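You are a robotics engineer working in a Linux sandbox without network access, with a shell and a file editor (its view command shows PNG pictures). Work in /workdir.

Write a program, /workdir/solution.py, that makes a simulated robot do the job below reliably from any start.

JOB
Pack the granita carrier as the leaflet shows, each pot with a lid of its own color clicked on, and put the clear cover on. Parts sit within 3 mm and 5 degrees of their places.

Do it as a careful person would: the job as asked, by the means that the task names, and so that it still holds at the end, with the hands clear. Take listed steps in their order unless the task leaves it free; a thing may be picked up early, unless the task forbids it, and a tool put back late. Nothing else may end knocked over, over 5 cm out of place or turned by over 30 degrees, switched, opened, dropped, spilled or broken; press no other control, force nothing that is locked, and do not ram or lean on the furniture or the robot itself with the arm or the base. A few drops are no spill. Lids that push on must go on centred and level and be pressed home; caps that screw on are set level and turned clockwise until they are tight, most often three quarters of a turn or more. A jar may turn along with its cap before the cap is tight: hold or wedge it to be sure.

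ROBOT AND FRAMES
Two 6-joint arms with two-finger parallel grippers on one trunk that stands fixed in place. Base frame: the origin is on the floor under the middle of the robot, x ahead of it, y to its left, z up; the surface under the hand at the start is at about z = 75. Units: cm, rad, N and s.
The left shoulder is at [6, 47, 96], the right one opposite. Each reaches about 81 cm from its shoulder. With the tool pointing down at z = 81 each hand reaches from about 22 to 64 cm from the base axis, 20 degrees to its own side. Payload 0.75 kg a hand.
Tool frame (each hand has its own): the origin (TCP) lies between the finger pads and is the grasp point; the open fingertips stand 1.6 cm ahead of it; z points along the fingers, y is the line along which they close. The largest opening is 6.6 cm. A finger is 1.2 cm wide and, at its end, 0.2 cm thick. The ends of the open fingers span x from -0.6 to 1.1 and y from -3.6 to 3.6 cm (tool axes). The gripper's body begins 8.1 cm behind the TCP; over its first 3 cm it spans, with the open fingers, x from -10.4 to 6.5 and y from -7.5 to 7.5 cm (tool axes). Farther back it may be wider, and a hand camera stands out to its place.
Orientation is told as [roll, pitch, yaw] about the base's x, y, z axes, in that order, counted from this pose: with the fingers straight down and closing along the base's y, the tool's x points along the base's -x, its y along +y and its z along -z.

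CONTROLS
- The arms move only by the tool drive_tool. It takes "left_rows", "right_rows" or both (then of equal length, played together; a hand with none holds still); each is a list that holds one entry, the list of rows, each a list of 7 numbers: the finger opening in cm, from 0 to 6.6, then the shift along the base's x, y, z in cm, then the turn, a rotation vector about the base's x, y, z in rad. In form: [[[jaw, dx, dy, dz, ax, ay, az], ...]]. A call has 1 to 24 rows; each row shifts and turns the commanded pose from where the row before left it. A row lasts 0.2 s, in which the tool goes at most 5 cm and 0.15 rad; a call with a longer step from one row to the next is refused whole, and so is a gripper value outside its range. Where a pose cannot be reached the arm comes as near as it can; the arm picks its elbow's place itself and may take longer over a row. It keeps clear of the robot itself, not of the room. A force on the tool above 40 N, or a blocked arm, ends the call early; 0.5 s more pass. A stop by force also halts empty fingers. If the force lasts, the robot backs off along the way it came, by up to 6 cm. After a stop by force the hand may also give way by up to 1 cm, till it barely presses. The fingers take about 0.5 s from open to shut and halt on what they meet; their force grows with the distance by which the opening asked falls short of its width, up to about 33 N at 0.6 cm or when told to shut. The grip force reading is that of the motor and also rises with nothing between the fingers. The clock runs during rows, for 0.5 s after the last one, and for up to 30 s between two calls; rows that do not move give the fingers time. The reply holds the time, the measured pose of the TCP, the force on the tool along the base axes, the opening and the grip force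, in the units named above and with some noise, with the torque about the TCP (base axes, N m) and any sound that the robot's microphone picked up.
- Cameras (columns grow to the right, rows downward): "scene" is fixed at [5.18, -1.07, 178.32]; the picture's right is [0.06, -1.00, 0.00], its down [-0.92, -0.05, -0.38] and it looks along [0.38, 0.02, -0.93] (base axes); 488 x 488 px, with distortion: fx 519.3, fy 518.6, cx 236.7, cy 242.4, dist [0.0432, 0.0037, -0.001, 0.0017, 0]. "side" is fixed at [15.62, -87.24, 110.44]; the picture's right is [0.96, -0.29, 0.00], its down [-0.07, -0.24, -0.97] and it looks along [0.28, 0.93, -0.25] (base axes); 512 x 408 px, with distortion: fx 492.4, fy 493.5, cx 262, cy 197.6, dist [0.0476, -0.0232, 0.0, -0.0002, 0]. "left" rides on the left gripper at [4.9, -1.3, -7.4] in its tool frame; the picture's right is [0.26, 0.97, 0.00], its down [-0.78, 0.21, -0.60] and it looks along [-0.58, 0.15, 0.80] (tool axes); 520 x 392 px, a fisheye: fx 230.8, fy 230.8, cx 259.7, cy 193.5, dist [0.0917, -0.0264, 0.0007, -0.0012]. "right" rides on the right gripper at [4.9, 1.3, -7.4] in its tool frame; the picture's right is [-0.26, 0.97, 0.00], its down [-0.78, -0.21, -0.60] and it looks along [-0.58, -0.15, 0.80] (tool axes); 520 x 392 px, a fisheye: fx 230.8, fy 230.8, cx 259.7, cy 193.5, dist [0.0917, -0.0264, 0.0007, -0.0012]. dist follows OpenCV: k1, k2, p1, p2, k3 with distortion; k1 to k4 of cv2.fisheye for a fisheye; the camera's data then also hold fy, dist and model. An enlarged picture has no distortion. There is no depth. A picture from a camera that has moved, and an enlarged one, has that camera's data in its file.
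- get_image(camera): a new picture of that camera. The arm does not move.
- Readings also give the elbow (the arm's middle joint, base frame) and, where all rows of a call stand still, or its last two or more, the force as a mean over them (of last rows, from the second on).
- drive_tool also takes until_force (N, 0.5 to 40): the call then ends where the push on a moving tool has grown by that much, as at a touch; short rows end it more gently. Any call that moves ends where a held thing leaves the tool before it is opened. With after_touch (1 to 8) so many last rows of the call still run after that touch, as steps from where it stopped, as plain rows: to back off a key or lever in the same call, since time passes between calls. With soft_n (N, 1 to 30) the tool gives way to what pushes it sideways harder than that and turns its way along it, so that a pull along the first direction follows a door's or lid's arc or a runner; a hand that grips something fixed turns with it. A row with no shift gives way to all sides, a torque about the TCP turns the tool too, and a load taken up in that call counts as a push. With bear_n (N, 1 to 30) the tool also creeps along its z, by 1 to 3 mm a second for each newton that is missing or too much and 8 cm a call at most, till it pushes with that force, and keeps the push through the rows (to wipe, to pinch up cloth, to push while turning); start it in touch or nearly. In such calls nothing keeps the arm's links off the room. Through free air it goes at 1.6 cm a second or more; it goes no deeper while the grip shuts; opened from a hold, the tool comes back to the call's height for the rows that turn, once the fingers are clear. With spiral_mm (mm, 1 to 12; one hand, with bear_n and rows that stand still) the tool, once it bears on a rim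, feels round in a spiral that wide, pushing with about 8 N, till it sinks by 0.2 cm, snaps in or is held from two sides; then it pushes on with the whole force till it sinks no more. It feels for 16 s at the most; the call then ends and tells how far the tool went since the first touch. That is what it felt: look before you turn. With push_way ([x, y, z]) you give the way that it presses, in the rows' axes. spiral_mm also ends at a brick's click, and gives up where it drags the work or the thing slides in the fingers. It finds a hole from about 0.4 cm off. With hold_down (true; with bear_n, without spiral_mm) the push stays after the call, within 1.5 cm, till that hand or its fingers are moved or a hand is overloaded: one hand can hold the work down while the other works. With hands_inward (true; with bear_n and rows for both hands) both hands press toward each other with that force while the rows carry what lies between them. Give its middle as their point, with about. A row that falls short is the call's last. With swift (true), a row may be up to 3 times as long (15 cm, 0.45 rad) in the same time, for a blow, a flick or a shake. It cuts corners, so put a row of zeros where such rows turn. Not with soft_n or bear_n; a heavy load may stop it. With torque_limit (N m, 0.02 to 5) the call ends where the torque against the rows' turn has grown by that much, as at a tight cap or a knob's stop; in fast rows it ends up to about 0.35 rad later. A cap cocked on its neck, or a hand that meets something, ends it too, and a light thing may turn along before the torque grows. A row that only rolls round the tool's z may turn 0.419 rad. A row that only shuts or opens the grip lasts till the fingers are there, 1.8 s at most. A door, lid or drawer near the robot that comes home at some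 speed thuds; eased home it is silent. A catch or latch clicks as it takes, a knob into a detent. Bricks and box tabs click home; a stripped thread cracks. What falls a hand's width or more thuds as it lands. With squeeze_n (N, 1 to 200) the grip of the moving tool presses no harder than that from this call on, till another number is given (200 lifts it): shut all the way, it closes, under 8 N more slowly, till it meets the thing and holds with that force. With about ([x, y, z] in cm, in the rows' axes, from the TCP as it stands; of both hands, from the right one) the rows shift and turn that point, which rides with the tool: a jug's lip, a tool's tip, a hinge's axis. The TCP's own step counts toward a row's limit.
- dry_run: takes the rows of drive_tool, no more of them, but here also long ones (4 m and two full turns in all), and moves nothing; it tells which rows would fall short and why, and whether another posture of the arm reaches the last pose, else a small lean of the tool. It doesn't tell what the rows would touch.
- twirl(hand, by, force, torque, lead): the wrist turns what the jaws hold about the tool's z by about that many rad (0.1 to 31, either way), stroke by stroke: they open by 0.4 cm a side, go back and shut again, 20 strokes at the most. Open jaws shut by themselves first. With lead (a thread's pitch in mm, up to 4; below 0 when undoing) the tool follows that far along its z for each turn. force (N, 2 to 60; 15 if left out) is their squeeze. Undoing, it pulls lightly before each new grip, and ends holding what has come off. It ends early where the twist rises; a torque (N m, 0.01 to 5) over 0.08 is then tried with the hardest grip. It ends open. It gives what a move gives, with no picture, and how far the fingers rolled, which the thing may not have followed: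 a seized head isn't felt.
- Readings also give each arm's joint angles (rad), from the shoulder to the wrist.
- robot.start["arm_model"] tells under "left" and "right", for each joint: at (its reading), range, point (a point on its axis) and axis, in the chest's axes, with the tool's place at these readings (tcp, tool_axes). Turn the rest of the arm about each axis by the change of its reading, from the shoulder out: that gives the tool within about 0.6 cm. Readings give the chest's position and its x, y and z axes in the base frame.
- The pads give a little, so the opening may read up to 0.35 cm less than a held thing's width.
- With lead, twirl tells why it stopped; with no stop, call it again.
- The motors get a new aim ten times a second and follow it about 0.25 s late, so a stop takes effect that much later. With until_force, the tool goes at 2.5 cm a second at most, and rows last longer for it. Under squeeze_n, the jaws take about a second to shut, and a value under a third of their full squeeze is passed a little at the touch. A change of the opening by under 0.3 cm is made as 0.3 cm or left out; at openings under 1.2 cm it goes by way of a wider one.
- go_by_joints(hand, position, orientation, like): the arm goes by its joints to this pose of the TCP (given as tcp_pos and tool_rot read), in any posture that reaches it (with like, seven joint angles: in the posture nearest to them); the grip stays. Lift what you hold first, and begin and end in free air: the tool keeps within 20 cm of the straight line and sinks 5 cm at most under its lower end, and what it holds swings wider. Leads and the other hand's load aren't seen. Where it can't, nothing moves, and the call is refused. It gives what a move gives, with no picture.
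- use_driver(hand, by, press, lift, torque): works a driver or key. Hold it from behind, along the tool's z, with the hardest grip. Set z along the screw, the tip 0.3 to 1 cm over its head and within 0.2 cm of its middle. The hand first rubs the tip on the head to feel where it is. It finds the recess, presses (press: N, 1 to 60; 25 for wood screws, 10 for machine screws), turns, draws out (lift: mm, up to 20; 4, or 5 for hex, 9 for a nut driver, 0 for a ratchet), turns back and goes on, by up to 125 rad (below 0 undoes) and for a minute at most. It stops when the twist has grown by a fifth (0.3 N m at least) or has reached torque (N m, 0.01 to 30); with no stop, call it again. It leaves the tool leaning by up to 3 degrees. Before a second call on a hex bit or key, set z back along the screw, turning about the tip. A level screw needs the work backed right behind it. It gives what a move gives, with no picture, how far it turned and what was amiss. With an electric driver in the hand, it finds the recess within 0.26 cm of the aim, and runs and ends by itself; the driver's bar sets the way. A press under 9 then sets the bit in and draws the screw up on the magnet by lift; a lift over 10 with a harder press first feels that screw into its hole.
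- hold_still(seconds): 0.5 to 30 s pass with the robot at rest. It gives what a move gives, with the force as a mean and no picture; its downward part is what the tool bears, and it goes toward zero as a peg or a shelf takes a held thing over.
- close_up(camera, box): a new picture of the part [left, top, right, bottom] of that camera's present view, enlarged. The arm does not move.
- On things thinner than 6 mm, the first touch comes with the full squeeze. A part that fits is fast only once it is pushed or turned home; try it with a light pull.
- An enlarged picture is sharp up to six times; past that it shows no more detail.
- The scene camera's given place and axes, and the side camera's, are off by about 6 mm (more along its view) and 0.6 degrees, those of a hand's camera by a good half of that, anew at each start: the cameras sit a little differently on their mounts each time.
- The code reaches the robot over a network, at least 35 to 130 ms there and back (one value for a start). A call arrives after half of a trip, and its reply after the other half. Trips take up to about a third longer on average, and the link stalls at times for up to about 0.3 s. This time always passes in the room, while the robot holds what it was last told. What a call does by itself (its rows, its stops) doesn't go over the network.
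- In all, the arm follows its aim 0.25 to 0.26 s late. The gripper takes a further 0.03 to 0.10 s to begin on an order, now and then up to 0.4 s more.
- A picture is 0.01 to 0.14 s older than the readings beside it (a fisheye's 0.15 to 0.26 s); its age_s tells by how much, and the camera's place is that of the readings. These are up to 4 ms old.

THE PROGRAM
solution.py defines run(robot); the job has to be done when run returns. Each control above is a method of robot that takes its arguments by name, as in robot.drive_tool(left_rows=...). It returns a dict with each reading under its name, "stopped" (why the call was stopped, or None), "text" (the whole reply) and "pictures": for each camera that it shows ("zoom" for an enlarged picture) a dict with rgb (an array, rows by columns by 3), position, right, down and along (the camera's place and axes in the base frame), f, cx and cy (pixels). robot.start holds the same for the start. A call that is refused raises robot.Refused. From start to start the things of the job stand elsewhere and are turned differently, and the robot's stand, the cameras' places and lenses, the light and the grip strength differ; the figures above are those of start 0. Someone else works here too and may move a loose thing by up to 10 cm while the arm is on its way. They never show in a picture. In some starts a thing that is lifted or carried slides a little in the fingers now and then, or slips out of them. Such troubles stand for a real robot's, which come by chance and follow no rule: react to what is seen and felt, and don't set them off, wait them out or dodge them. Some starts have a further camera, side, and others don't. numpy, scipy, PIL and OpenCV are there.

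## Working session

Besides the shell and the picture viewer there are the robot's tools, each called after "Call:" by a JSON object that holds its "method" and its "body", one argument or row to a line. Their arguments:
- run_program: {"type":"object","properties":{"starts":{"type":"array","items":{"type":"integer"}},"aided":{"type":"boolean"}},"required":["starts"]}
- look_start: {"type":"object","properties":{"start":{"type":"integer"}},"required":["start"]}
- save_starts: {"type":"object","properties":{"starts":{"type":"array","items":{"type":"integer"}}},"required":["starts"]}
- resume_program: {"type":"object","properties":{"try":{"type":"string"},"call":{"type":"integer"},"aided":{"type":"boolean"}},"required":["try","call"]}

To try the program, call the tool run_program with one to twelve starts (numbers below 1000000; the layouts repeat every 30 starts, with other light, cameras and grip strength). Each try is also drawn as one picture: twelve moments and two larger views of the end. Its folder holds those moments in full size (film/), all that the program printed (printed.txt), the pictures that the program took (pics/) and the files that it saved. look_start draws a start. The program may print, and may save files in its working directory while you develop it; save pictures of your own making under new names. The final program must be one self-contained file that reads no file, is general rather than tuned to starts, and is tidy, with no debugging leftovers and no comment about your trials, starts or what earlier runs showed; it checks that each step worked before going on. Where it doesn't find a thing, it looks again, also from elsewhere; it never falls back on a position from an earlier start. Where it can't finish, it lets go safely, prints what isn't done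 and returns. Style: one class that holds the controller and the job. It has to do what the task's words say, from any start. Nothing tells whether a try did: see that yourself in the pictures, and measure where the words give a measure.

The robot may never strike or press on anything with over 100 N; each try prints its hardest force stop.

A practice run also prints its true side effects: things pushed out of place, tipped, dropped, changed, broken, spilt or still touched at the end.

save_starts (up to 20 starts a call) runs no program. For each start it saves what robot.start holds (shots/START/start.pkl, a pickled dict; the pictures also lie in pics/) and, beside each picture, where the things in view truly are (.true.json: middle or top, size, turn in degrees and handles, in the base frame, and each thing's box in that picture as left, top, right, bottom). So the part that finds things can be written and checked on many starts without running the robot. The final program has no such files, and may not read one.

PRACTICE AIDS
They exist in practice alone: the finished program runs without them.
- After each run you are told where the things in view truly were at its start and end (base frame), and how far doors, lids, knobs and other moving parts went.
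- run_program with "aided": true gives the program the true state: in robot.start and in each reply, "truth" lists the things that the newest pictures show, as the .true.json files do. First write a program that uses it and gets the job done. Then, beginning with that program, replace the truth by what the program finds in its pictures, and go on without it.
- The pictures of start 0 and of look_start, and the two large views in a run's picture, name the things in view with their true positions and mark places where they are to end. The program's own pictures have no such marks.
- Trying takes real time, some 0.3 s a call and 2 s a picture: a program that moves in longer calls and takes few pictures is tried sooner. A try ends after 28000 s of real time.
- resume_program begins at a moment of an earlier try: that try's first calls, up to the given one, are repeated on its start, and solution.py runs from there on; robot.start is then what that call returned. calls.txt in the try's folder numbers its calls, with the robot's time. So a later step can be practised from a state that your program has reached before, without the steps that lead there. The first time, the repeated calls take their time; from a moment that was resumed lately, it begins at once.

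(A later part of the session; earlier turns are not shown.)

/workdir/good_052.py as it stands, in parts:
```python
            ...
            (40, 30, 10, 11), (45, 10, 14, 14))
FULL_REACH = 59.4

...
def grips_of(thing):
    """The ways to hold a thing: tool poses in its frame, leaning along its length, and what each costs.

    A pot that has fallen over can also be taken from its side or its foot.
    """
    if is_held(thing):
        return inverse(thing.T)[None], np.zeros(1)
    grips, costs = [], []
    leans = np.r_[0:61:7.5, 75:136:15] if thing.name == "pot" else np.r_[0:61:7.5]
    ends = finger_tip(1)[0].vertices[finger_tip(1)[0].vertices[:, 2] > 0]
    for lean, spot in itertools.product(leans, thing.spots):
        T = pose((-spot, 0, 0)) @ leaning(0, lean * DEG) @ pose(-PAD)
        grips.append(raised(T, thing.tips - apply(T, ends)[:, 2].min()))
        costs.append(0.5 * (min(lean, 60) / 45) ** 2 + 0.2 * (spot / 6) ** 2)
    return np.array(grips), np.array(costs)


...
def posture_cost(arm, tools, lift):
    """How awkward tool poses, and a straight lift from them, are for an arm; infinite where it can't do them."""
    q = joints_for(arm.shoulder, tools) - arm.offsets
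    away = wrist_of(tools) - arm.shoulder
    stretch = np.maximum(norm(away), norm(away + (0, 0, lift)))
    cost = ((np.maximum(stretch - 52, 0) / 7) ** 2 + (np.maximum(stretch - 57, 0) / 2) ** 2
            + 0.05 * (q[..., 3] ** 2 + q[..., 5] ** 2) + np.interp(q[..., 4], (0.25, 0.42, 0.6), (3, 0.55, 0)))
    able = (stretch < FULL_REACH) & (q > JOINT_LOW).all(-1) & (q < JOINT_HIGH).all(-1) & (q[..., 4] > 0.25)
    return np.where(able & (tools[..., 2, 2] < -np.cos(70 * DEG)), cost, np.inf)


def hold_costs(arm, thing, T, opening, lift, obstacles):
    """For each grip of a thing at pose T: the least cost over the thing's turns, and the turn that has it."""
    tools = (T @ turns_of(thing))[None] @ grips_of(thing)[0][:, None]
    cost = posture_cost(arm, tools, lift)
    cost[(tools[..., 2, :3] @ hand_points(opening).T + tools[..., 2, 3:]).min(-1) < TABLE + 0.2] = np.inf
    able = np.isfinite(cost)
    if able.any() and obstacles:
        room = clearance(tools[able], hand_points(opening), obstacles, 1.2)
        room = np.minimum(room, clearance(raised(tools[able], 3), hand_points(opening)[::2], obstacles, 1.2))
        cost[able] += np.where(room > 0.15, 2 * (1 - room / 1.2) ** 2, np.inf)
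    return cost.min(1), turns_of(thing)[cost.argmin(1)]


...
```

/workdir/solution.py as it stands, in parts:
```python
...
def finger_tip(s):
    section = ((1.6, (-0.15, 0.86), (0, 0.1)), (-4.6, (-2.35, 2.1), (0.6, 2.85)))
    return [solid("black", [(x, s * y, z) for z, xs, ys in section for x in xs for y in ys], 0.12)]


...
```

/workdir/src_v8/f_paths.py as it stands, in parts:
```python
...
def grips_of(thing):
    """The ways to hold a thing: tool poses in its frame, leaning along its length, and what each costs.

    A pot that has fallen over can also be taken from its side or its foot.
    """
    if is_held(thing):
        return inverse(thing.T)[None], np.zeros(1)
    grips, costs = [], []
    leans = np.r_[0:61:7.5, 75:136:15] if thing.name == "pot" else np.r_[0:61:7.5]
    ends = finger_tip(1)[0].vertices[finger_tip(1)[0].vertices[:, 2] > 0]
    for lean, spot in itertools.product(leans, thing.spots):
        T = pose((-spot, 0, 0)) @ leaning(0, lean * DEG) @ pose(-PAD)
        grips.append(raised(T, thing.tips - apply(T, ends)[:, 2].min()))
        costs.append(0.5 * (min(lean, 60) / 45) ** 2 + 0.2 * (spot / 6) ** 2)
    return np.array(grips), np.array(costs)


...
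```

```bash
cd /workdir && cat src/g_control.py; cat res.sh; cat stub.py; cat devrun.py | head -120
```

```text
PATIENCE = 7


class Failed(Exception):
    """A step did not work out."""


class Packer:
    """Controls both arms and packs the carrier."""

    def __init__(self, robot):
        self.robot = robot
        self.arms = [self.make_arm("left", 1), self.make_arm("right", -1)]
        self.scene = self.make_camera("scene")
        self.things = [make_thing(*sort) for sort in STOCK]
        self.carrier, self.rack, self.leaflet = self.things[:3]
        self.things += [make_thing(name, None, planar(x, y, 1.2), self.rack) for name, x, y in RACK_SLOTS]
        self.clicked, self.doubted, self.border = False, [], None
        self.steps, self.done, self.mishaps = [], 0, 0
        self.take_readings(robot.start)
        for arm in self.arms:
            arm.aim = forward(arm.shoulder, arm.q)

    # ------------------------------------------------------------------------
    # The arms
    # ------------------------------------------------------------------------

    def make_camera(self, name, tool=None):
        picture = self.robot.start["pictures"][name]
        camera = frame((inverse(tool.T) if tool else np.eye(4)) @ camera_pose(picture), tool, name=name, tint=None)
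        camera.lens = make_view(picture, camera)
        return camera

    def make_arm(self, hand, side):
        tool = frame(self.read_pose(self.robot.start, hand), shape=hand_body(), hand=hand)
        return Record(hand=hand, side=side, shoulder=np.array([6.0, 47.0 * side, 96.0]), tool=tool,
                      senses=np.array([-side, 1, 1, -side, 1, -side]), camera=self.make_camera(hand, tool),
                      offsets=np.zeros(6), fix=np.eye(4), bias=np.zeros(6), jaw=6.6, held=None, parked=False, sightings=[],
                      tips=[frame(np.eye(4), tool, shape=finger_tip(s)) for s in SIGNS],
                      roots=[frame(np.eye(4), tool, shape=finger_root(s)) for s in SIGNS],
                      limbs=[frame(np.eye(4), shape=limb(30.0)) for _ in range(2)])

    @staticmethod
    def read_pose(reply, hand):
        T = pose(reply[hand + "_tcp_pos"])
        T[:3, :3] = Rotation.from_euler("xyz", reply[hand + "_tool_rot"]).as_matrix() @ np.diag([-1, 1, -1])
        return T

    def take_readings(self, reply):
        for arm in self.arms:
            arm.q = np.delete(reply[arm.hand + "_joint angles"], 2) * arm.senses
            if arm.q[4] < 0:
                arm.q = joints_for(arm.shoulder, forward(arm.shoulder, arm.q))
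            arm.width = min(reply[arm.hand + "_gripper_width"], 6.6)
            arm.force = np.array(reply[arm.hand + "_contact_force"])
            self.place_arm(arm, self.read_pose(reply, arm.hand))

    @staticmethod
    def place_arm(arm, reading):
        """Sets the arm's model from the tool pose that its motors tell."""
        for _ in range(2):
            J = jacobian(arm.shoulder, arm.q) * LEVER[:, None]
            error = gap(forward(arm.shoulder, arm.q), reading) * LEVER
            arm.q = arm.q + np.linalg.solve(J.T @ J + 0.5 * np.eye(6), J.T @ error)
        joints = links(arm.shoulder, arm.q + arm.offsets)
        arm.reckoned = joints[-1] @ inverse(forward(arm.shoulder, arm.q)) @ reading
        arm.tool.T = arm.fix @ arm.reckoned
        arm.limbs[0].T, arm.limbs[1].T = joints[1] @ pose(turn=(0, 0.2, 0)), joints[2]
        for s, tip, root in zip(SIGNS, arm.tips, arm.roots):
            tip.T = root.T = pose((0, s * arm.width / 2, 0))

    def drive(self, arm, poses, jaw=None, **options):
        """Sends the motors' aim through tool poses. Returns why it was stopped, or None."""
        arm.jaw = arm.jaw if jaw is None else float(jaw)
        rows = []
        for step in map(gap, [arm.aim, *poses], poses):
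            count = int(max(norm(step[:3]) / 4.9, norm(step[3:]) / 0.147)) + 1
            rows += [[arm.jaw, *(step / count).tolist()]] * count
        for first in range(0, len(rows), 24):
            reply = self.robot.drive_tool(**{arm.hand + "_rows": [rows[first:first + 24]]}, **options)
            self.take_readings(reply)
            self.clicked |= "snap" in reply["text"] or "click" in reply["text"]
            if reply["stopped"]:
                arm.aim = forward(arm.shoulder, arm.q)
                return reply["stopped"]
        arm.aim = poses[-1]
        return None

    @staticmethod
    def lag(arm):
        return np.clip(joints_for(arm.shoulder, arm.aim) - arm.q - sag(arm.q), -0.3, 0.3)

    def note_lag(self, arm, sense):
        """A joint rests anywhere within its friction's play round the bias, and at the edge if it has just moved."""
        lag, play = self.lag(arm), friction_play(arm.q)
        arm.bias = np.where(sense, lag - sense * play, np.clip(arm.bias, lag - play, lag + play)).clip(-0.06, 0.06)

    def move(self, arm, waypoints, speed=3.0, **options):
        """Moves the tool through poses, by at most so many cm a row, leading each joint by its lag."""
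        path = joints_for(arm.shoulder, inverse(arm.fix) @ sweep([arm.tool.T, *waypoints], speed)) - arm.offsets
        start, slack, aims = arm.q, self.lag(arm) - arm.bias, []
        for previous, q in zip(path, path[1:]):
            slack = np.clip(slack + 30 * (q - previous), -friction_play(q), friction_play(q))
            aims.append(forward(arm.shoulder, q + sag(q) + arm.bias + slack))
        stopped = self.drive(arm, aims + aims[-1:], **options)
        if not stopped:
            recent = arm.q - start if len(path) < 4 else path[-1] - path[-3]
            self.note_lag(arm, np.where(abs(recent) > 0.003, np.sign(recent), 0))
        return stopped

    def nudge(self, arm, shift, point=PAD, **options):
        """Shifts a point of the tool a little. The aim is not turned, since the motors take turns in coarse steps."""
        J = jacobian(arm.shoulder, arm.q)
        lead = np.linalg.solve(J.T @ J + 1e-4 * np.eye(6), J[:3].T)
        effect = J[:3] + np.cross(J[3:].T, arm.tool.T[:3, :3] @ point).T
        start, slack, play, step = arm.q, self.lag(arm) - arm.bias, friction_play(arm.q), np.zeros(3)
        for _ in range(60):
            pull = slack + lead @ step
            step += 0.6 * (shift - effect @ (pull - np.clip(pull, -play, play)))
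        was = apply(arm.tool.T, point)  # dev
        stopped = self.drive(arm, [pose(step) @ arm.aim] * 2, **options)
        self.note("nudge", step[2] > 0.5 * shift[2] and shift[2] < -0.14, shift * 10, step * 10, (apply(arm.tool.T, point) - was) * 10)
        if not stopped:
            moved = arm.q - start
            sense = np.where((abs(moved) > 0.25 * play) & (moved * (lead @ step) > 0), np.sign(moved), 0)
            self.note_lag(arm, sense)
        return stopped

    def set_jaw(self, arm, opening, rows=2, **options):
        return self.drive(arm, [arm.aim] * rows, jaw=np.clip(opening, 0, 6.6), **options)

    def relax(self, arm):
        """Takes the push off whatever the hand touches."""
        self.drive(arm, [forward(arm.shoulder, arm.q + sag(arm.q) + arm.bias)] * 2)

    def obstacles(self, *but):
        """The things that stand about, except some and what rides on those."""
        moving = [*but, *(arm.tool for arm in self.arms)]
        return [thing for thing in self.things if not any(among(node, moving) for node in chain(thing))]

    def route(self, arm, goal):
        """Waypoints to a tool pose: up, across with room to spare, and down, with a pause at each corner."""
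        start, obstacles = arm.tool.T, self.obstacles()
        points, ample = hand_points(round(arm.jaw, 1)), 2.5
        if arm.held:
            points, ample = np.r_[points, swing(arm.held)], 3.5
        options = []
        low, high = sorted((start[2, 3], goal[2, 3]))
        levels = [*(high + np.array([0, 2, 4, 6, 9, 12, 16])), *np.arange(low, high - 2, 3)[::-1]]
        for detour, level in itertools.product((0, 8, 20), levels):
            across = [within_reach(arm.shoulder, raised(T, max(level - T[2, 3], 0)), FULL_REACH - 0.3) for T in (start, goal)]
            if detour:
                across.insert(1, half_way(arm.shoulder, *across, detour))
            poses = sweep(across, 2.0)
            q = joints_for(arm.shoulder, poses) - arm.offsets
            if abs(np.diff(q, axis=0)).max() < 0.5 and (q > JOINT_LOW).all() and (q < JOINT_HIGH).all():
                lowest = (poses[:, 2, :3] @ points.T + poses[:, 2, 3:]).min() - TABLE
                options.append((min(clearance(poses, points, obstacles, ample).min(), lowest), across))
                if options[-1][0] >= ample:
                    break
        room, across = max(options, key=lambda option: option[0], default=(-1, None))
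        if room < 0.2:
            raise Failed("there is no free way for the arm")
        corners = [T for T in across if min(norm(gap(T, end) * LEVER) for end in (start, goal)) > 0.05]
        return [*np.repeat(corners, 3, axis=0), goal]

    def travel(self, arm, goal):
        for other in self.arms:
            if other is not arm:
                self.park(other)
        arm.parked = False
        if stopped := self.move(arm, self.route(arm, goal)):
            raise Failed(f"the {arm.hand} arm was stopped on its way: {stopped}")
        arm.tool.T, arm.fix = arm.reckoned, np.eye(4)

    def park(self, arm):
        """Takes a hand out to its side, looking inward or with its load upright.

        Going there by the joints also tells the motors' aim exactly.
        """
        if arm.parked:
            return
        T = unrolled(arm.tool.T, 0) if arm.held else leaning(-65 * DEG * arm.side, 45 * DEG)
        T[:3, 3] = (28.0, 52.0 * arm.side, 125.0) + HAND_LENGTH * T[:3, 2]
        if not self.carrier.lost or arm.tool.T[2, 3] < TABLE + 18:
            self.move(arm, self.route(arm, T), 3.0 if arm.held else 4.5)
        try:
            angles = Rotation.from_matrix(T[:3, :3] @ np.diag([-1, 1, -1])).as_euler("xyz")
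            like = np.insert(joints_for(arm.shoulder, T) * arm.senses, 2, 0)
            self.take_readings(self.robot.go_by_joints(hand=arm.hand, position=T[:3, 3].tolist(),
                                                       orientation=angles.tolist(), like=like.tolist()))
            arm.aim, arm.bias = T, np.zeros(6)
            self.note_lag(arm, np.zeros(6))
        except self.robot.Refused:
            self.move(arm, [T])
        arm.parked = True
cat > /workdir/solution.py <<EE
import sys; sys.path.insert(0,'/workdir')
import devrun
def run(robot): devrun.main(robot,resume='/workdir/runs/$1/states/$(printf %04d $2).pkl')
EE
import sys; sys.path.insert(0,'/workdir')
import devrun
def run(robot): devrun.main(robot)
"""development harness: loads the sources, records every call"""
import os
os.environ['OMP_NUM_THREADS']=os.environ['OPENBLAS_NUM_THREADS']='1'
import glob,pickle,time,traceback,cv2,numpy as np
def load():
    src=''.join(open(f).read() for f in sorted(glob.glob('/workdir/src/*.py')))
    open('program.py','w').write(src); G={'__name__':'program'}; exec(compile(src,'program.py','exec'),G); return G
class Tap:
    def __init__(s,robot,log=None): s._r=robot; s.start=robot.start; s.Refused=robot.Refused; s.calls=[]; s.last=robot.start; s.log=log; s.truth={}
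    def __getattr__(s,n):
        f=getattr(s._r,n)
        def call(**k):
            r=f(**k); s.calls.append((n,k,{a:b for a,b in r.items() if a!='pictures'}))
            if 'time' in r: s.last=r
            if 'truth' in r and r.get('pictures'): s.truth=r['truth']
            if s.log:
                if r.get('stopped'): s.log('   STOP',r['stopped'])
                for line in r['text'].split('\n'):
                    if any(w in line.lower() for w in('sound','heard','click','thud')): s.log('   SOUND',line[:150])
            return r
        return call
class Dbg:
    """logs, and draws every fit"""
    def __init__(s,G):
        s.G=G; s.out=open('log.txt','w',buffering=1); s.n=0; s.tap=None; os.makedirs('dbg',exist_ok=True); np.set_printoptions(precision=2,suppress=True,linewidth=200)
    def log(s,*a): print('%4d'%(len(s.tap.calls) if s.tap else 0),*['%.2f'%x if isinstance(x,float) else x for x in a],file=s.out)
    def draw(s,view,things,targets,tag,scale=1):
        G=s.G; im=np.clip(view.rgb,0,255).astype(np.uint8)[:,:,::-1].copy()
        if scale!=1: im=cv2.resize(im,None,fx=scale,fy=scale,interpolation=cv2.INTER_CUBIC)
        for t in targets:
            e=G['trace'](view,t,view.only or things,3) if G['among'](t,view.only or things) else None
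            if e:
                uv=G['pixels'](view,G['apply'](G['world'](t),e.points)); ok=((abs(G['misfit'](e,[])[0])<e.near)&(e.score>0)).any(1)
                for u,o in zip(uv,ok): cv2.circle(im,tuple(np.round(((u+.5)*scale-.5)*4).astype(int)),3,(0,255,0) if o else (255,0,255),-1,cv2.LINE_AA,2)
        s.n+=1; cv2.putText(im,'%d %s'%(s.n,tag),(3,14),0,.5,(0,0,255),1,cv2.LINE_AA); cv2.imwrite('dbg/%03d.jpg'%s.n,im); return s.n
def state(P):
    import copy
    drop=('view','lens','robot')
    objs={}
    def enc(x):
        if type(x).__name__=='SimpleNamespace':
            if id(x) not in objs:
                objs[id(x)]=None; objs[id(x)]={k:enc(v) for k,v in vars(x).items() if k not in('view','lens','shape','hull','points')}
            return ('@',id(x))
        if isinstance(x,list): return [enc(v) for v in x]
        if isinstance(x,tuple): return tuple(enc(v) for v in x)
        return x
    root={k:enc(v) for k,v in vars(P).items() if k!='robot' and not callable(v)}
    return root,objs
def restore(G,st,start):
    root,objs=st; R={k:G['Record']() for k in objs}
    def dec(x):
        if isinstance(x,tuple) and len(x)==2 and isinstance(x[0],str) and x[0]=='@': return R[x[1]]
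        if isinstance(x,list): return [dec(v) for v in x]
        if isinstance(x,tuple): return tuple(dec(v) for v in x)
        return x
    for k,o in objs.items(): vars(R[k]).update({a:dec(b) for a,b in o.items()})
    P=G['Packer'].__new__(G['Packer']); vars(P).update({a:dec(b) for a,b in root.items()})
    for t in P.things: vars(t).update(G['kind'](t.name,t.colour)); vars(t).setdefault('original',None)
    for arm in P.arms:
        arm.tool.shape=G['hand_body'](); arm.senses=np.array([-arm.side,1,1,-arm.side,1,-arm.side])
        for s,a,b,c in zip((-1,1),arm.tips,arm.roots,arm.limbs): a.shape,b.shape,c.shape=G['finger_tip'](s),G['finger_root'](s),G['limb'](30.)
    for cam in [P.scene]+[a.camera for a in P.arms]: cam.lens=G['make_view'](start[cam.name],cam)
    return P
def instrument(G,P,D,robot,base=0):
    U=np.array([10,10,10,57.3,57.3,57.3]); P.note=lambda *a:D.log(*[x*U if getattr(x,'shape',0)==(6,) else x for x in a])
    ob,pack=P.observe,P.advance; os.makedirs('states',exist_ok=True)
    def observe(arm,views,targets,free,*a,**k):
        before=[n.T.copy() for n,_ in free]; T0=arm.reckoned; r=ob(arm,views,targets,free,*a,**k)
        ns=[D.draw(v,P.in_sight(),targets,G['label'](targets[0])) for v in views] if not (targets[0] is P.carrier or targets[0] is P.rack and arm.held) else []
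        if ns or not arm.held or r.share[0]<.6: D.log('  obs',ns,'share',r.share,'n',r.found.astype(int),'fix',G['gap'](T0,arm.tool.T)*U,*[x for (n,_),b in zip(free,before) for x in(getattr(n,'name','?')[:5],G['twist'](G['inverse'](b)@n.T)*U)],'w',arm.width)
        return r
    P.show=lambda views,targets:D.log('  show',[D.draw(v,P.in_sight(),targets,G['label'](targets[0])) for v in views])
    def pack_(*a):
        n=base+len(D.tap.calls); pickle.dump((state(P),P._lenses),open('states/%04d.pkl'%n,'wb')); D.log('PACK step',P.done,'call',n,'t %.0f'%(time.time()-D.t0)); return pack(*a)
    P.observe,P.advance=observe,pack_
def main(robot,resume=None,body=None):
    G=load(); D=Dbg(G); D.t0=time.time(); D.tap=tap=Tap(robot,D.log)
    if resume:
        st,lenses=pickle.load(open(resume,'rb')); P=restore(G,st,lenses); P.robot=tap; P.doubted=[]; P.take_readings(robot.start) if 'left_tcp_pos' in robot.start else [setattr(a,'reckoned',np.linalg.inv(a.fix)@a.tool.T) for a in P.arms]
    else:
        P=G['Packer'](tap); lenses={k:{a:(b if a!='rgb' else np.zeros(b.shape,np.uint8)[:,:,:1]) for a,b in p.items()} for k,p in robot.start['pictures'].items()}
    P.__class__._lenses=lenses
    instrument(G,P,D,tap,int(resume[-8:-4]) if resume else 0)
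    try: body(G,P,D) if body else P.run()
    except Exception: D.log(traceback.format_exc()[-1500:]); print('EXC',traceback.format_exc()[-200:])
    D.log('END t %.0f'%(time.time()-D.t0)); pickle.dump(tap.calls,open('calls.pkl','wb'))
```

```bash
cd /workdir && cat src/h_looking.py; tail -n 330 runs/052_start153/calls.txt | cut -c1-110 | awk 'NR%12==0'
```

```text
    # ------------------------------------------------------------------------
    # Looking
    # ------------------------------------------------------------------------

    def picture(self, camera):
        view = make_view(self.robot.get_image(camera=camera.name)["pictures"][camera.name], camera)
        view.tint = camera.tint = table_tint(view) if camera.tint is None else camera.tint
        return view

    def zoom(self, camera, points, margin=1.25):
        """An enlarged picture of the part of a camera's view that holds some points."""
        lens = camera.lens
        uv = np.clip(pixels(lens, points), 0, lens.size)
        half = np.clip(margin * np.ptp(uv, axis=0).max() / 2, lens.size[0] / 12, lens.size.min() / 2)
        middle = np.clip((uv.min(0) + uv.max(0)) / 2, half, lens.size - half)
        box = [int(round(edge)) for edge in np.r_[middle - half, middle + half]]
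        view = make_view(self.robot.close_up(camera=camera.name, box=box)["pictures"]["zoom"], camera)
        view.tint = camera.tint
        return view

    def side_views(self, points):
        """Enlarged pictures from the parked hands' cameras, each with a pose of its own that is found by the carrier."""
        views = []
        for arm in self.arms:
            if arm.parked and not arm.held and in_picture(arm.camera.lens, pixels(arm.camera.lens, points)).all():
                view = self.zoom(arm.camera, points, 1.1)
                view.camera = frame(world(arm.camera), name="aside")
                result = fit([view], [self.carrier], self.in_sight(), [(view.camera, spread(0.3, 0.7))], (30, 15, 8, 4))
                self.note("side", result.share, gap(world(arm.camera), view.camera.T))
                views += [view] if result.share[0] > 0.6 else []
        return views

    def in_sight(self):
        """All that can hide something from a camera."""
        return self.things + [part for arm in self.arms for part in (arm.tool, *arm.tips, *arm.roots, *arm.limbs)]

    def place_on_table(self, view, thing, T, reaches):
        """Fits a thing that stands on the table at about a pose to a view, and rates the outcome from 0 to 1.

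        The dividers in the rack tell which way round it stands. Till the cameras are calibrated,
        the carrier may also seem raised or tilted.
        """
        thing.T, things = T, self.in_sight()
        riders = [other for other in self.things if other.parent is thing is self.rack]
        play = sliding(thing, 1.5, 10) + spread([0, 0, 1], [0.6, 0.6, 0]) * (thing is self.carrier and not self.steps)
        result = fit([view], [thing, *riders], things, [(thing, play)], reaches)
        if thing.name == "leaflet":
            rating = result.share[0] * (0.2 + 0.8 * (sorted(read_layout(view, thing)) == sorted(2 * FLAVOURS)))
        else:
            colours = judge(view, thing, things)
            visible = min(1, colours.visible / (0.2 if thing is self.carrier else 0.5))
            rating = colours.match * (1 - colours.spill) * result.share[0] * visible
            rating *= 0.4 + 0.6 * result.share[1:].mean() if riders else 1
        overlap = any(clearance(world(other), other.points, [thing])[0] < -1.8 for other in self.obstacles(thing))
        return Record(T=thing.T, rating=0 if overlap else rating, corners=mark(thing))

    def seek(self, view, thing):
        """Looks in a view for a thing, also where it was or fallen over, and makes sure of it in an enlarged picture."""
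        best, thing.T = Record(T=thing.T, rating=0.38 if thing is self.carrier else 0.3), NOWHERE
        poses = guesses(view, thing, self.in_sight(), 7) + ([] if thing.lost else [best.T])
        if thing.name == "pot" and self.steps:
            poses += guesses(view, thing, self.in_sight(), 2, POT_LYING)
        options = sorted((self.place_on_table(view, thing, T, (6, 3)) for T in poses), key=lambda option: -option.rating)
        while options and best.rating < 0.55 and options[0].rating > 0.05:
            close = [one for one in options if norm(one.corners.mean(0) - options[0].corners.mean(0)) < 3.5]
            options = [one for one in options if not among(one, close)]
            detail = self.zoom(view.camera, np.vstack([one.corners for one in close]))
            best = max([best] + [self.place_on_table(detail, thing, one.T, (20, 10, 5, 3)) for one in close],
                       key=lambda option: option.rating)
        thing.T, thing.lost = best.T, best.T is NOWHERE
        if thing is self.carrier and not thing.lost:
            thing.T = planar(*best.T[:2, 3], TABLE, yaw_of(best.T))
            if view.camera is self.scene:
                self.scene.T = thing.T @ inverse(best.T) @ self.scene.T
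        self.note("seek", label(thing), is_lying(thing), best.rating, best.T[:2, 3], yaw_of(best.T) / DEG)

    def missed(self, view):
        """The things on the table that a view shows to be gone from their places."""
        things, unclear = self.in_sight(), [self.leaflet, self.carrier] if self.covered() else [self.leaflet]
        colours = [(thing, judge(view, thing, things)) for thing in self.on_table() if not among(thing, unclear)]
        return [thing for thing, seen in colours if seen.shown > 40 and seen.visible > 0.2 and seen.match < 0.45]

    def covered(self):
        return self.all_of("cover")[0].parent is self.carrier

    def views_of_table(self):
        """Views in which to look for things: from the scene camera, and then from each hand."""
        for arm in self.arms:
            self.park(arm)
        yield self.picture(self.scene)
        for arm in self.arms:
            if not arm.held:
                self.move(arm, [pose((20, 57 * arm.side, 108)) @ leaning(0, 0)], 4.5)
                arm.parked = False
        yield self.picture(self.scene)
        for arm, (x, y) in itertools.product(self.arms, ((30, 30), (42, 12))):
            if not arm.held:
                self.travel(arm, pose((x, y * arm.side, TABLE + 22)) @ leaning(-0.5 * arm.side, 15 * DEG))
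                yield self.picture(arm.camera)

    def survey(self, thorough=False):
        """Makes sure where everything stands, and looks for what is lost or has been moved; if thorough, for everything."""
        for view in self.views_of_table():
            doubtful = self.on_table() if thorough else [self.carrier]
            overall, thorough = view.camera is self.scene, False
            for thing in self.missed(view) if overall else ():
                lose(thing)
            for thing in self.things:
                if thing.lost or overall and among(thing, doubtful) and not (thing is self.carrier and self.covered()):
                    self.seek(view, thing)
            if not any(thing.lost for thing in self.things):
                return
        if self.carrier.lost or self.leaflet.lost:
            raise Failed("the carrier and the leaflet are not both to be found")

    def all_of(self, name, colour=None):
        return [thing for thing in self.things if thing.name == name and colour in (None, thing.colour)]

    def on_table(self):
        return [thing for thing in self.things if not (thing.parent or thing.lost)]

    def find_fingers(self, arm):
        """Finds how the hand's camera sits on its mount, from its pictures of the fingertips."""
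        views, tips = [], []
        for opening in (3.0, 6.6):
            self.set_jaw(arm, opening, 4)
            ends = apply(arm.tool.T, [(0, s * 5, z) for s in SIGNS for z in (-2, 2)])
            views.append(self.zoom(arm.camera, ends, 1.1))
            tips.append([frame(part.T, arm.tool, shape=part.shape) for part in arm.tips + arm.roots])
        for view, parts in zip(views, tips):
            view.only = parts
        fit(views, tips[0][:2] + tips[1][:2], [], [(arm.camera, spread(0.35, 0.4))], (25, 14, 8, 4))

    def sight_carrier(self, arm):
        """Measures where the hand's camera truly is, against the carrier."""
        view, things, believed = self.picture(arm.camera), self.in_sight(), arm.tool.T
        starts = [believed]
        if len(arm.sightings) < 2:
            others = [thing for thing in things if thing is not self.carrier]
            starts += [self.carrier.T @ inverse(T) @ believed for T in guesses(view, self.carrier, others, 1)
                       if abs(wrapped(yaw_of(T) - yaw_of(self.carrier.T))) < 0.5]
        outcomes = []
        for arm.tool.T in starts:
            fit([view], [self.carrier], things, [(arm.tool, spread(1.0, 4))], (30, 20, 12, 5, 3))
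            result = fit([view], [self.carrier], things, [(arm.camera, spread(0, 0)), (arm.tool, spread(3, 10))], (3,))
            outcomes.append(Record(q=arm.q, tool=inverse(self.carrier.T) @ arm.tool.T, share=result.share[0],
                                   information=result.information[6:, 6:]))
        arm.tool.T = believed
        return max(outcomes, key=lambda outcome: outcome.share)

    def calibrate(self, arm):
        """Finds by how much each joint's reading is off, from views of the carrier in different postures."""
        for turn, lean, back, height in LOOKOUTS:
            spot = self.carrier.T[:3, 3]
            heading = np.arctan2(*(spot - arm.shoulder)[1::-1]) + arm.side * turn * DEG
            T = pose(spot + (-back * np.cos(heading), -back * np.sin(heading), height)) @ leaning(heading, lean * DEG)
            self.travel(arm, within_reach(arm.shoulder, T))
            sighting = self.sight_carrier(arm)
            self.note("sighting", sighting.share)
            if sighting.share > 0.5:
                arm.sightings.append(sighting)
                self.solve_offsets()
        if len(arm.sightings) < 4:
            raise Failed(f"the {arm.hand} hand's camera has too few views of the carrier")

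    def solve_offsets(self):
        """The joints' offsets, the cameras' mounts and the carrier's place that best explain all sightings."""
        scale = np.r_[1.5, 1.5, 1.5 * DEG, np.tile(np.r_[np.full(6, 1.5 * DEG), spread(0.04, 0.15)], 2)]
        origin = self.carrier.T

        def misfits(x):
            values = x * scale
            carrier = nudged(origin, np.r_[values[:2], 0, 0, 0, values[2]])
            rows = [x]
            for arm, own in zip(self.arms, values[3:].reshape(2, 12)):
                for seen in arm.sightings:
                    tool = forward(arm.shoulder, seen.q + own[:6]) @ pose(own[6:9], own[9:])
                    doubt = np.linalg.inv(seen.information) + np.diag(spread(0.05, 0.15) ** 2)
                    rows.append(np.linalg.solve(np.linalg.cholesky(doubt), twist(inverse(carrier @ seen.tool) @ tool)))
            return np.concatenate(rows)

        result = least_squares(misfits, np.zeros(len(scale)), loss="soft_l1", f_scale=2.0, max_nfev=25)
        values = result.x * scale
        self.carrier.T = nudged(origin, np.r_[values[:2], 0, 0, 0, values[2]])
        for arm, own in zip(self.arms, values[3:].reshape(2, 12)):
            arm.offsets = own[:6]
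            self.place_arm(arm, forward(arm.shoulder, arm.q))
        self.debug = values, result.fun[len(scale):].reshape(-1, 6)

    def tie_scene(self, before):
        """Corrects the scene camera, and all that it found, now that the hands have told where the carrier is."""
        shift = self.carrier.T @ inverse(before)
        self.scene.T = shift @ self.scene.T
        view = self.zoom(self.scene, mark(self.carrier))
        if fit([view], [self.carrier], self.in_sight(), [(self.scene, spread(0.7, 0.7))], (8, 4, 3)).share[0] < 0.6:
            raise Failed("the carrier has moved")
        for thing in self.on_table():
            thing.T = thing.T if thing is self.carrier else shift @ thing.T
        self.survey(thorough=True)

    def observe(self, arm, views, targets, free, reaches):
        """Corrects the hand's pose, and some free frames, by the outlines of targets in fresh views."""
        cameras = [(view.camera, spread(0.2, 0.2)) for view in views if view.camera.name == "aside"]
        result = fit(views, targets, self.in_sight(), [(arm.tool, spread(0.15, 0.35)), *free, *cameras], reaches)
        arm.fix = arm.tool.T @ inverse(arm.reckoned)
        return result
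321 513.4 s drive_tool
333 528.9 s close_up
345 566.3 s drive_tool
357 584.2 s drive_tool
369 598.3 s drive_tool
381 611.7 s drive_tool
393 622.1 s close_up
405 642.7 s drive_tool
417 660.8 s drive_tool
429 677.4 s drive_tool
441 694.4 s drive_tool
453 710.3 s get_image
465 729.2 s drive_tool
477 742.4 s drive_tool
489 764.7 s drive_tool
501 777.2 s drive_tool
513 794.4 s drive_tool
525 811.0 s drive_tool
537 835.4 s drive_tool
549 859.2 s drive_tool
561 879.2 s go_by_joints
573 900.4 s close_up
585 922.5 s drive_tool
597 940.3 s go_by_joints
609 964.5 s drive_tool
621 982.2 s go_by_joints
633 1006.3 s close_up
```

```bash
cd /workdir && cp -r src src_v9 && cat > t70.py <<'E'
import sys,numpy as np
src=open('good_052.py').read()
def load(subs):
    s=src
    for a,b in subs:
        assert a in s,a
        s=s.replace(a,b)
    G={'__name__':'p'}; exec(s,G); return G
old='leans = np.r_[0:61:7.5, 75:136:15] if thing.name == "pot" else np.r_[0:61:7.5]'
fine='leans = np.r_[0:46:7.5, 48:64:2, 75:136:15] if thing.name == "pot" else np.r_[0:46:7.5, 48:64:2]'
for name,subs in (('now',[]),('fine',[(old,fine)]),('fine+59.9',[(old,fine),('FULL_REACH = 59.4','FULL_REACH = 59.9')]),('fine+59.9+.18',[(old,fine),('FULL_REACH = 59.4','FULL_REACH = 59.9'),('q[..., 4] > 0.25','q[..., 4] > 0.18')])):
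    G=load(subs); out=[]
    for kind in ('pot','lid'):
      for off in (0,0.03,-0.03):
        arm=G['Record'](shoulder=np.array([6,47,96.]),offsets=np.array([0,0,0,0,off,0]))
        t=G['make_thing'](kind,'red'); res=[]
        for b in (-14,-17,-20):
            ok=[]
            for r in np.arange(72,81,0.2):
                T=G['planar'](6+r*np.cos(np.radians(b)),47+r*np.sin(np.radians(b)),75)
                c,_=G['hold_costs'](arm,t,T,6.6,3,[]); ok.append(np.isfinite(c).any())
            ok=np.array(ok); res.append(72+0.2*(np.argmin(ok)-1))
        out.append('%s %+.2f %s'%(kind,off,np.round(res,1)))
    print(name,*out,sep='\n   ')
E
python3 t70.py
```

```text
now
   pot +0.00 [75.8 76.  75.6]
   pot +0.03 [75.8 76.  75.6]
   pot -0.03 [75.8 76.  76.2]
   lid +0.00 [74.4 74.4 74.2]
   lid +0.03 [73.8 74.2 74.2]
   lid -0.03 [74.4 74.4 74.4]
fine
   pot +0.00 [76.2 76.2 76.2]
   pot +0.03 [76.  76.2 76.2]
   pot -0.03 [76.2 76.4 76.4]
   lid +0.00 [74.4 74.4 74.4]
   lid +0.03 [74.2 74.2 74.2]
   lid -0.03 [74.6 74.4 74.4]
fine+59.9
   pot +0.00 [76.2 76.2 76.2]
   pot +0.03 [76.  76.2 76.2]
   pot -0.03 [76.2 76.4 76.4]
   lid +0.00 [74.4 74.4 74.4]
   lid +0.03 [74.2 74.2 74.2]
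   lid -0.03 [74.6 74.4 74.4]
fine+59.9+.18
   pot +0.00 [76.4 76.4 76.4]
   pot +0.03 [76.2 76.4 76.4]
   pot -0.03 [76.6 76.4 76.6]
   lid +0.00 [74.6 74.6 74.6]
   lid +0.03 [74.6 74.6 74.4]
   lid -0.03 [74.8 74.8 74.8]
```

```bash
cd /workdir && python3 - <<'E'
p='src/f_paths.py'; s=open(p).read()
a='''    A pot that has fallen over can also be taken from its side or its foot.
    """'''
b='''    A pot that has fallen over can also be taken from its side or its foot,
    and one at the very end of the arm's reach a little short of its middle.
    """'''
assert a in s; s=s.replace(a,b)
a='''    leans = np.r_[0:61:7.5, 75:136:15] if thing.name == "pot" else np.r_[0:61:7.5]
    ends = finger_tip(1)[0].vertices[finger_tip(1)[0].vertices[:, 2] > 0]
    for lean, spot in itertools.product(leans, thing.spots):
'''
b='''    ways = [(lean, spot, 0.2 * (spot / 6) ** 2) for lean in np.r_[0:61:7.5] for spot in thing.spots]
    if thing.name == "pot":
        ways += [(lean, 0, 0) for lean in range(75, 136, 15)] + [(56, 0.5, 3), (56, 1.0, 5)]
    ends = finger_tip(1)[0].vertices[finger_tip(1)[0].vertices[:, 2] > 0]
    for lean, spot, cost in ways:
'''
assert a in s; s=s.replace(a,b)
a='''(min(lean, 60) / 45) ** 2 + 0.2 * (spot / 6) ** 2)'''
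b='''(min(lean, 60) / 45) ** 2 + cost)'''
assert a in s; s=s.replace(a,b)
open(p,'w').write(s)
E
python3 build.py new.py >/dev/null && sed -i "s/good_052.py/new.py/; s/(('now',\[\]),.*):$/(('now',[]),):/" t70.py && python3 t70.py && cp stub.py solution.py && python3 - <<'E'
import pickle,glob
f=glob.glob('/workdir/shots/*/start.pkl')[0]; s=pickle.load(open(f,'rb'))
for j in s['arm_model']['left']['joints'] if 'joints' in s['arm_model']['left'] else s['arm_model']['left'].values(): print(str(j)[:150])
E
```

```text
now
   pot +0.00 [77.  77.2 77.2]
   pot +0.03 [77.  77.2 76.8]
   pot -0.03 [77.  77.2 77.2]
   lid +0.00 [74.4 74.4 74.2]
   lid +0.03 [73.8 74.2 74.2]
   lid -0.03 [74.4 74.4 74.4]
[0.53826, 0.1302, 0.0, 1.49173, -0.00052, 1.53432, 0.53582]
[[-3.05433, 3.05433], [-1.81514, 1.22173], [0.0, 0.0], [0.03491, 3.10669], [-3.05433, 3.05433], [-1.8326, 2.19911], [-3.05433, 3.05433]]
[[6.0, 47.0, -4.8], [6.0, 47.0, 0.0], [6.0, 47.0, 0.0], [14.42, 41.98, 28.97], [31.56, 31.74, 27.95], [40.14, 26.62, 27.44], [40.01, 26.7, 16.96]]
[[0.0, 0.0, -1.0], [0.5126, 0.8586, 0.0], [0.0, 0.0, 0.0], [0.5126, 0.8586, 0.0], [-0.8575, 0.512, 0.0512], [0.5127, 0.8586, 0.0005], [0.0124, -0.0079
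[False, False, False, False, False, False, False]
[39.9, 26.77, 7.46]
[[-0.9999, 0.0016, 0.0116], [0.0017, 1.0, 0.0079], [-0.0116, 0.0079, -0.9999]]
```

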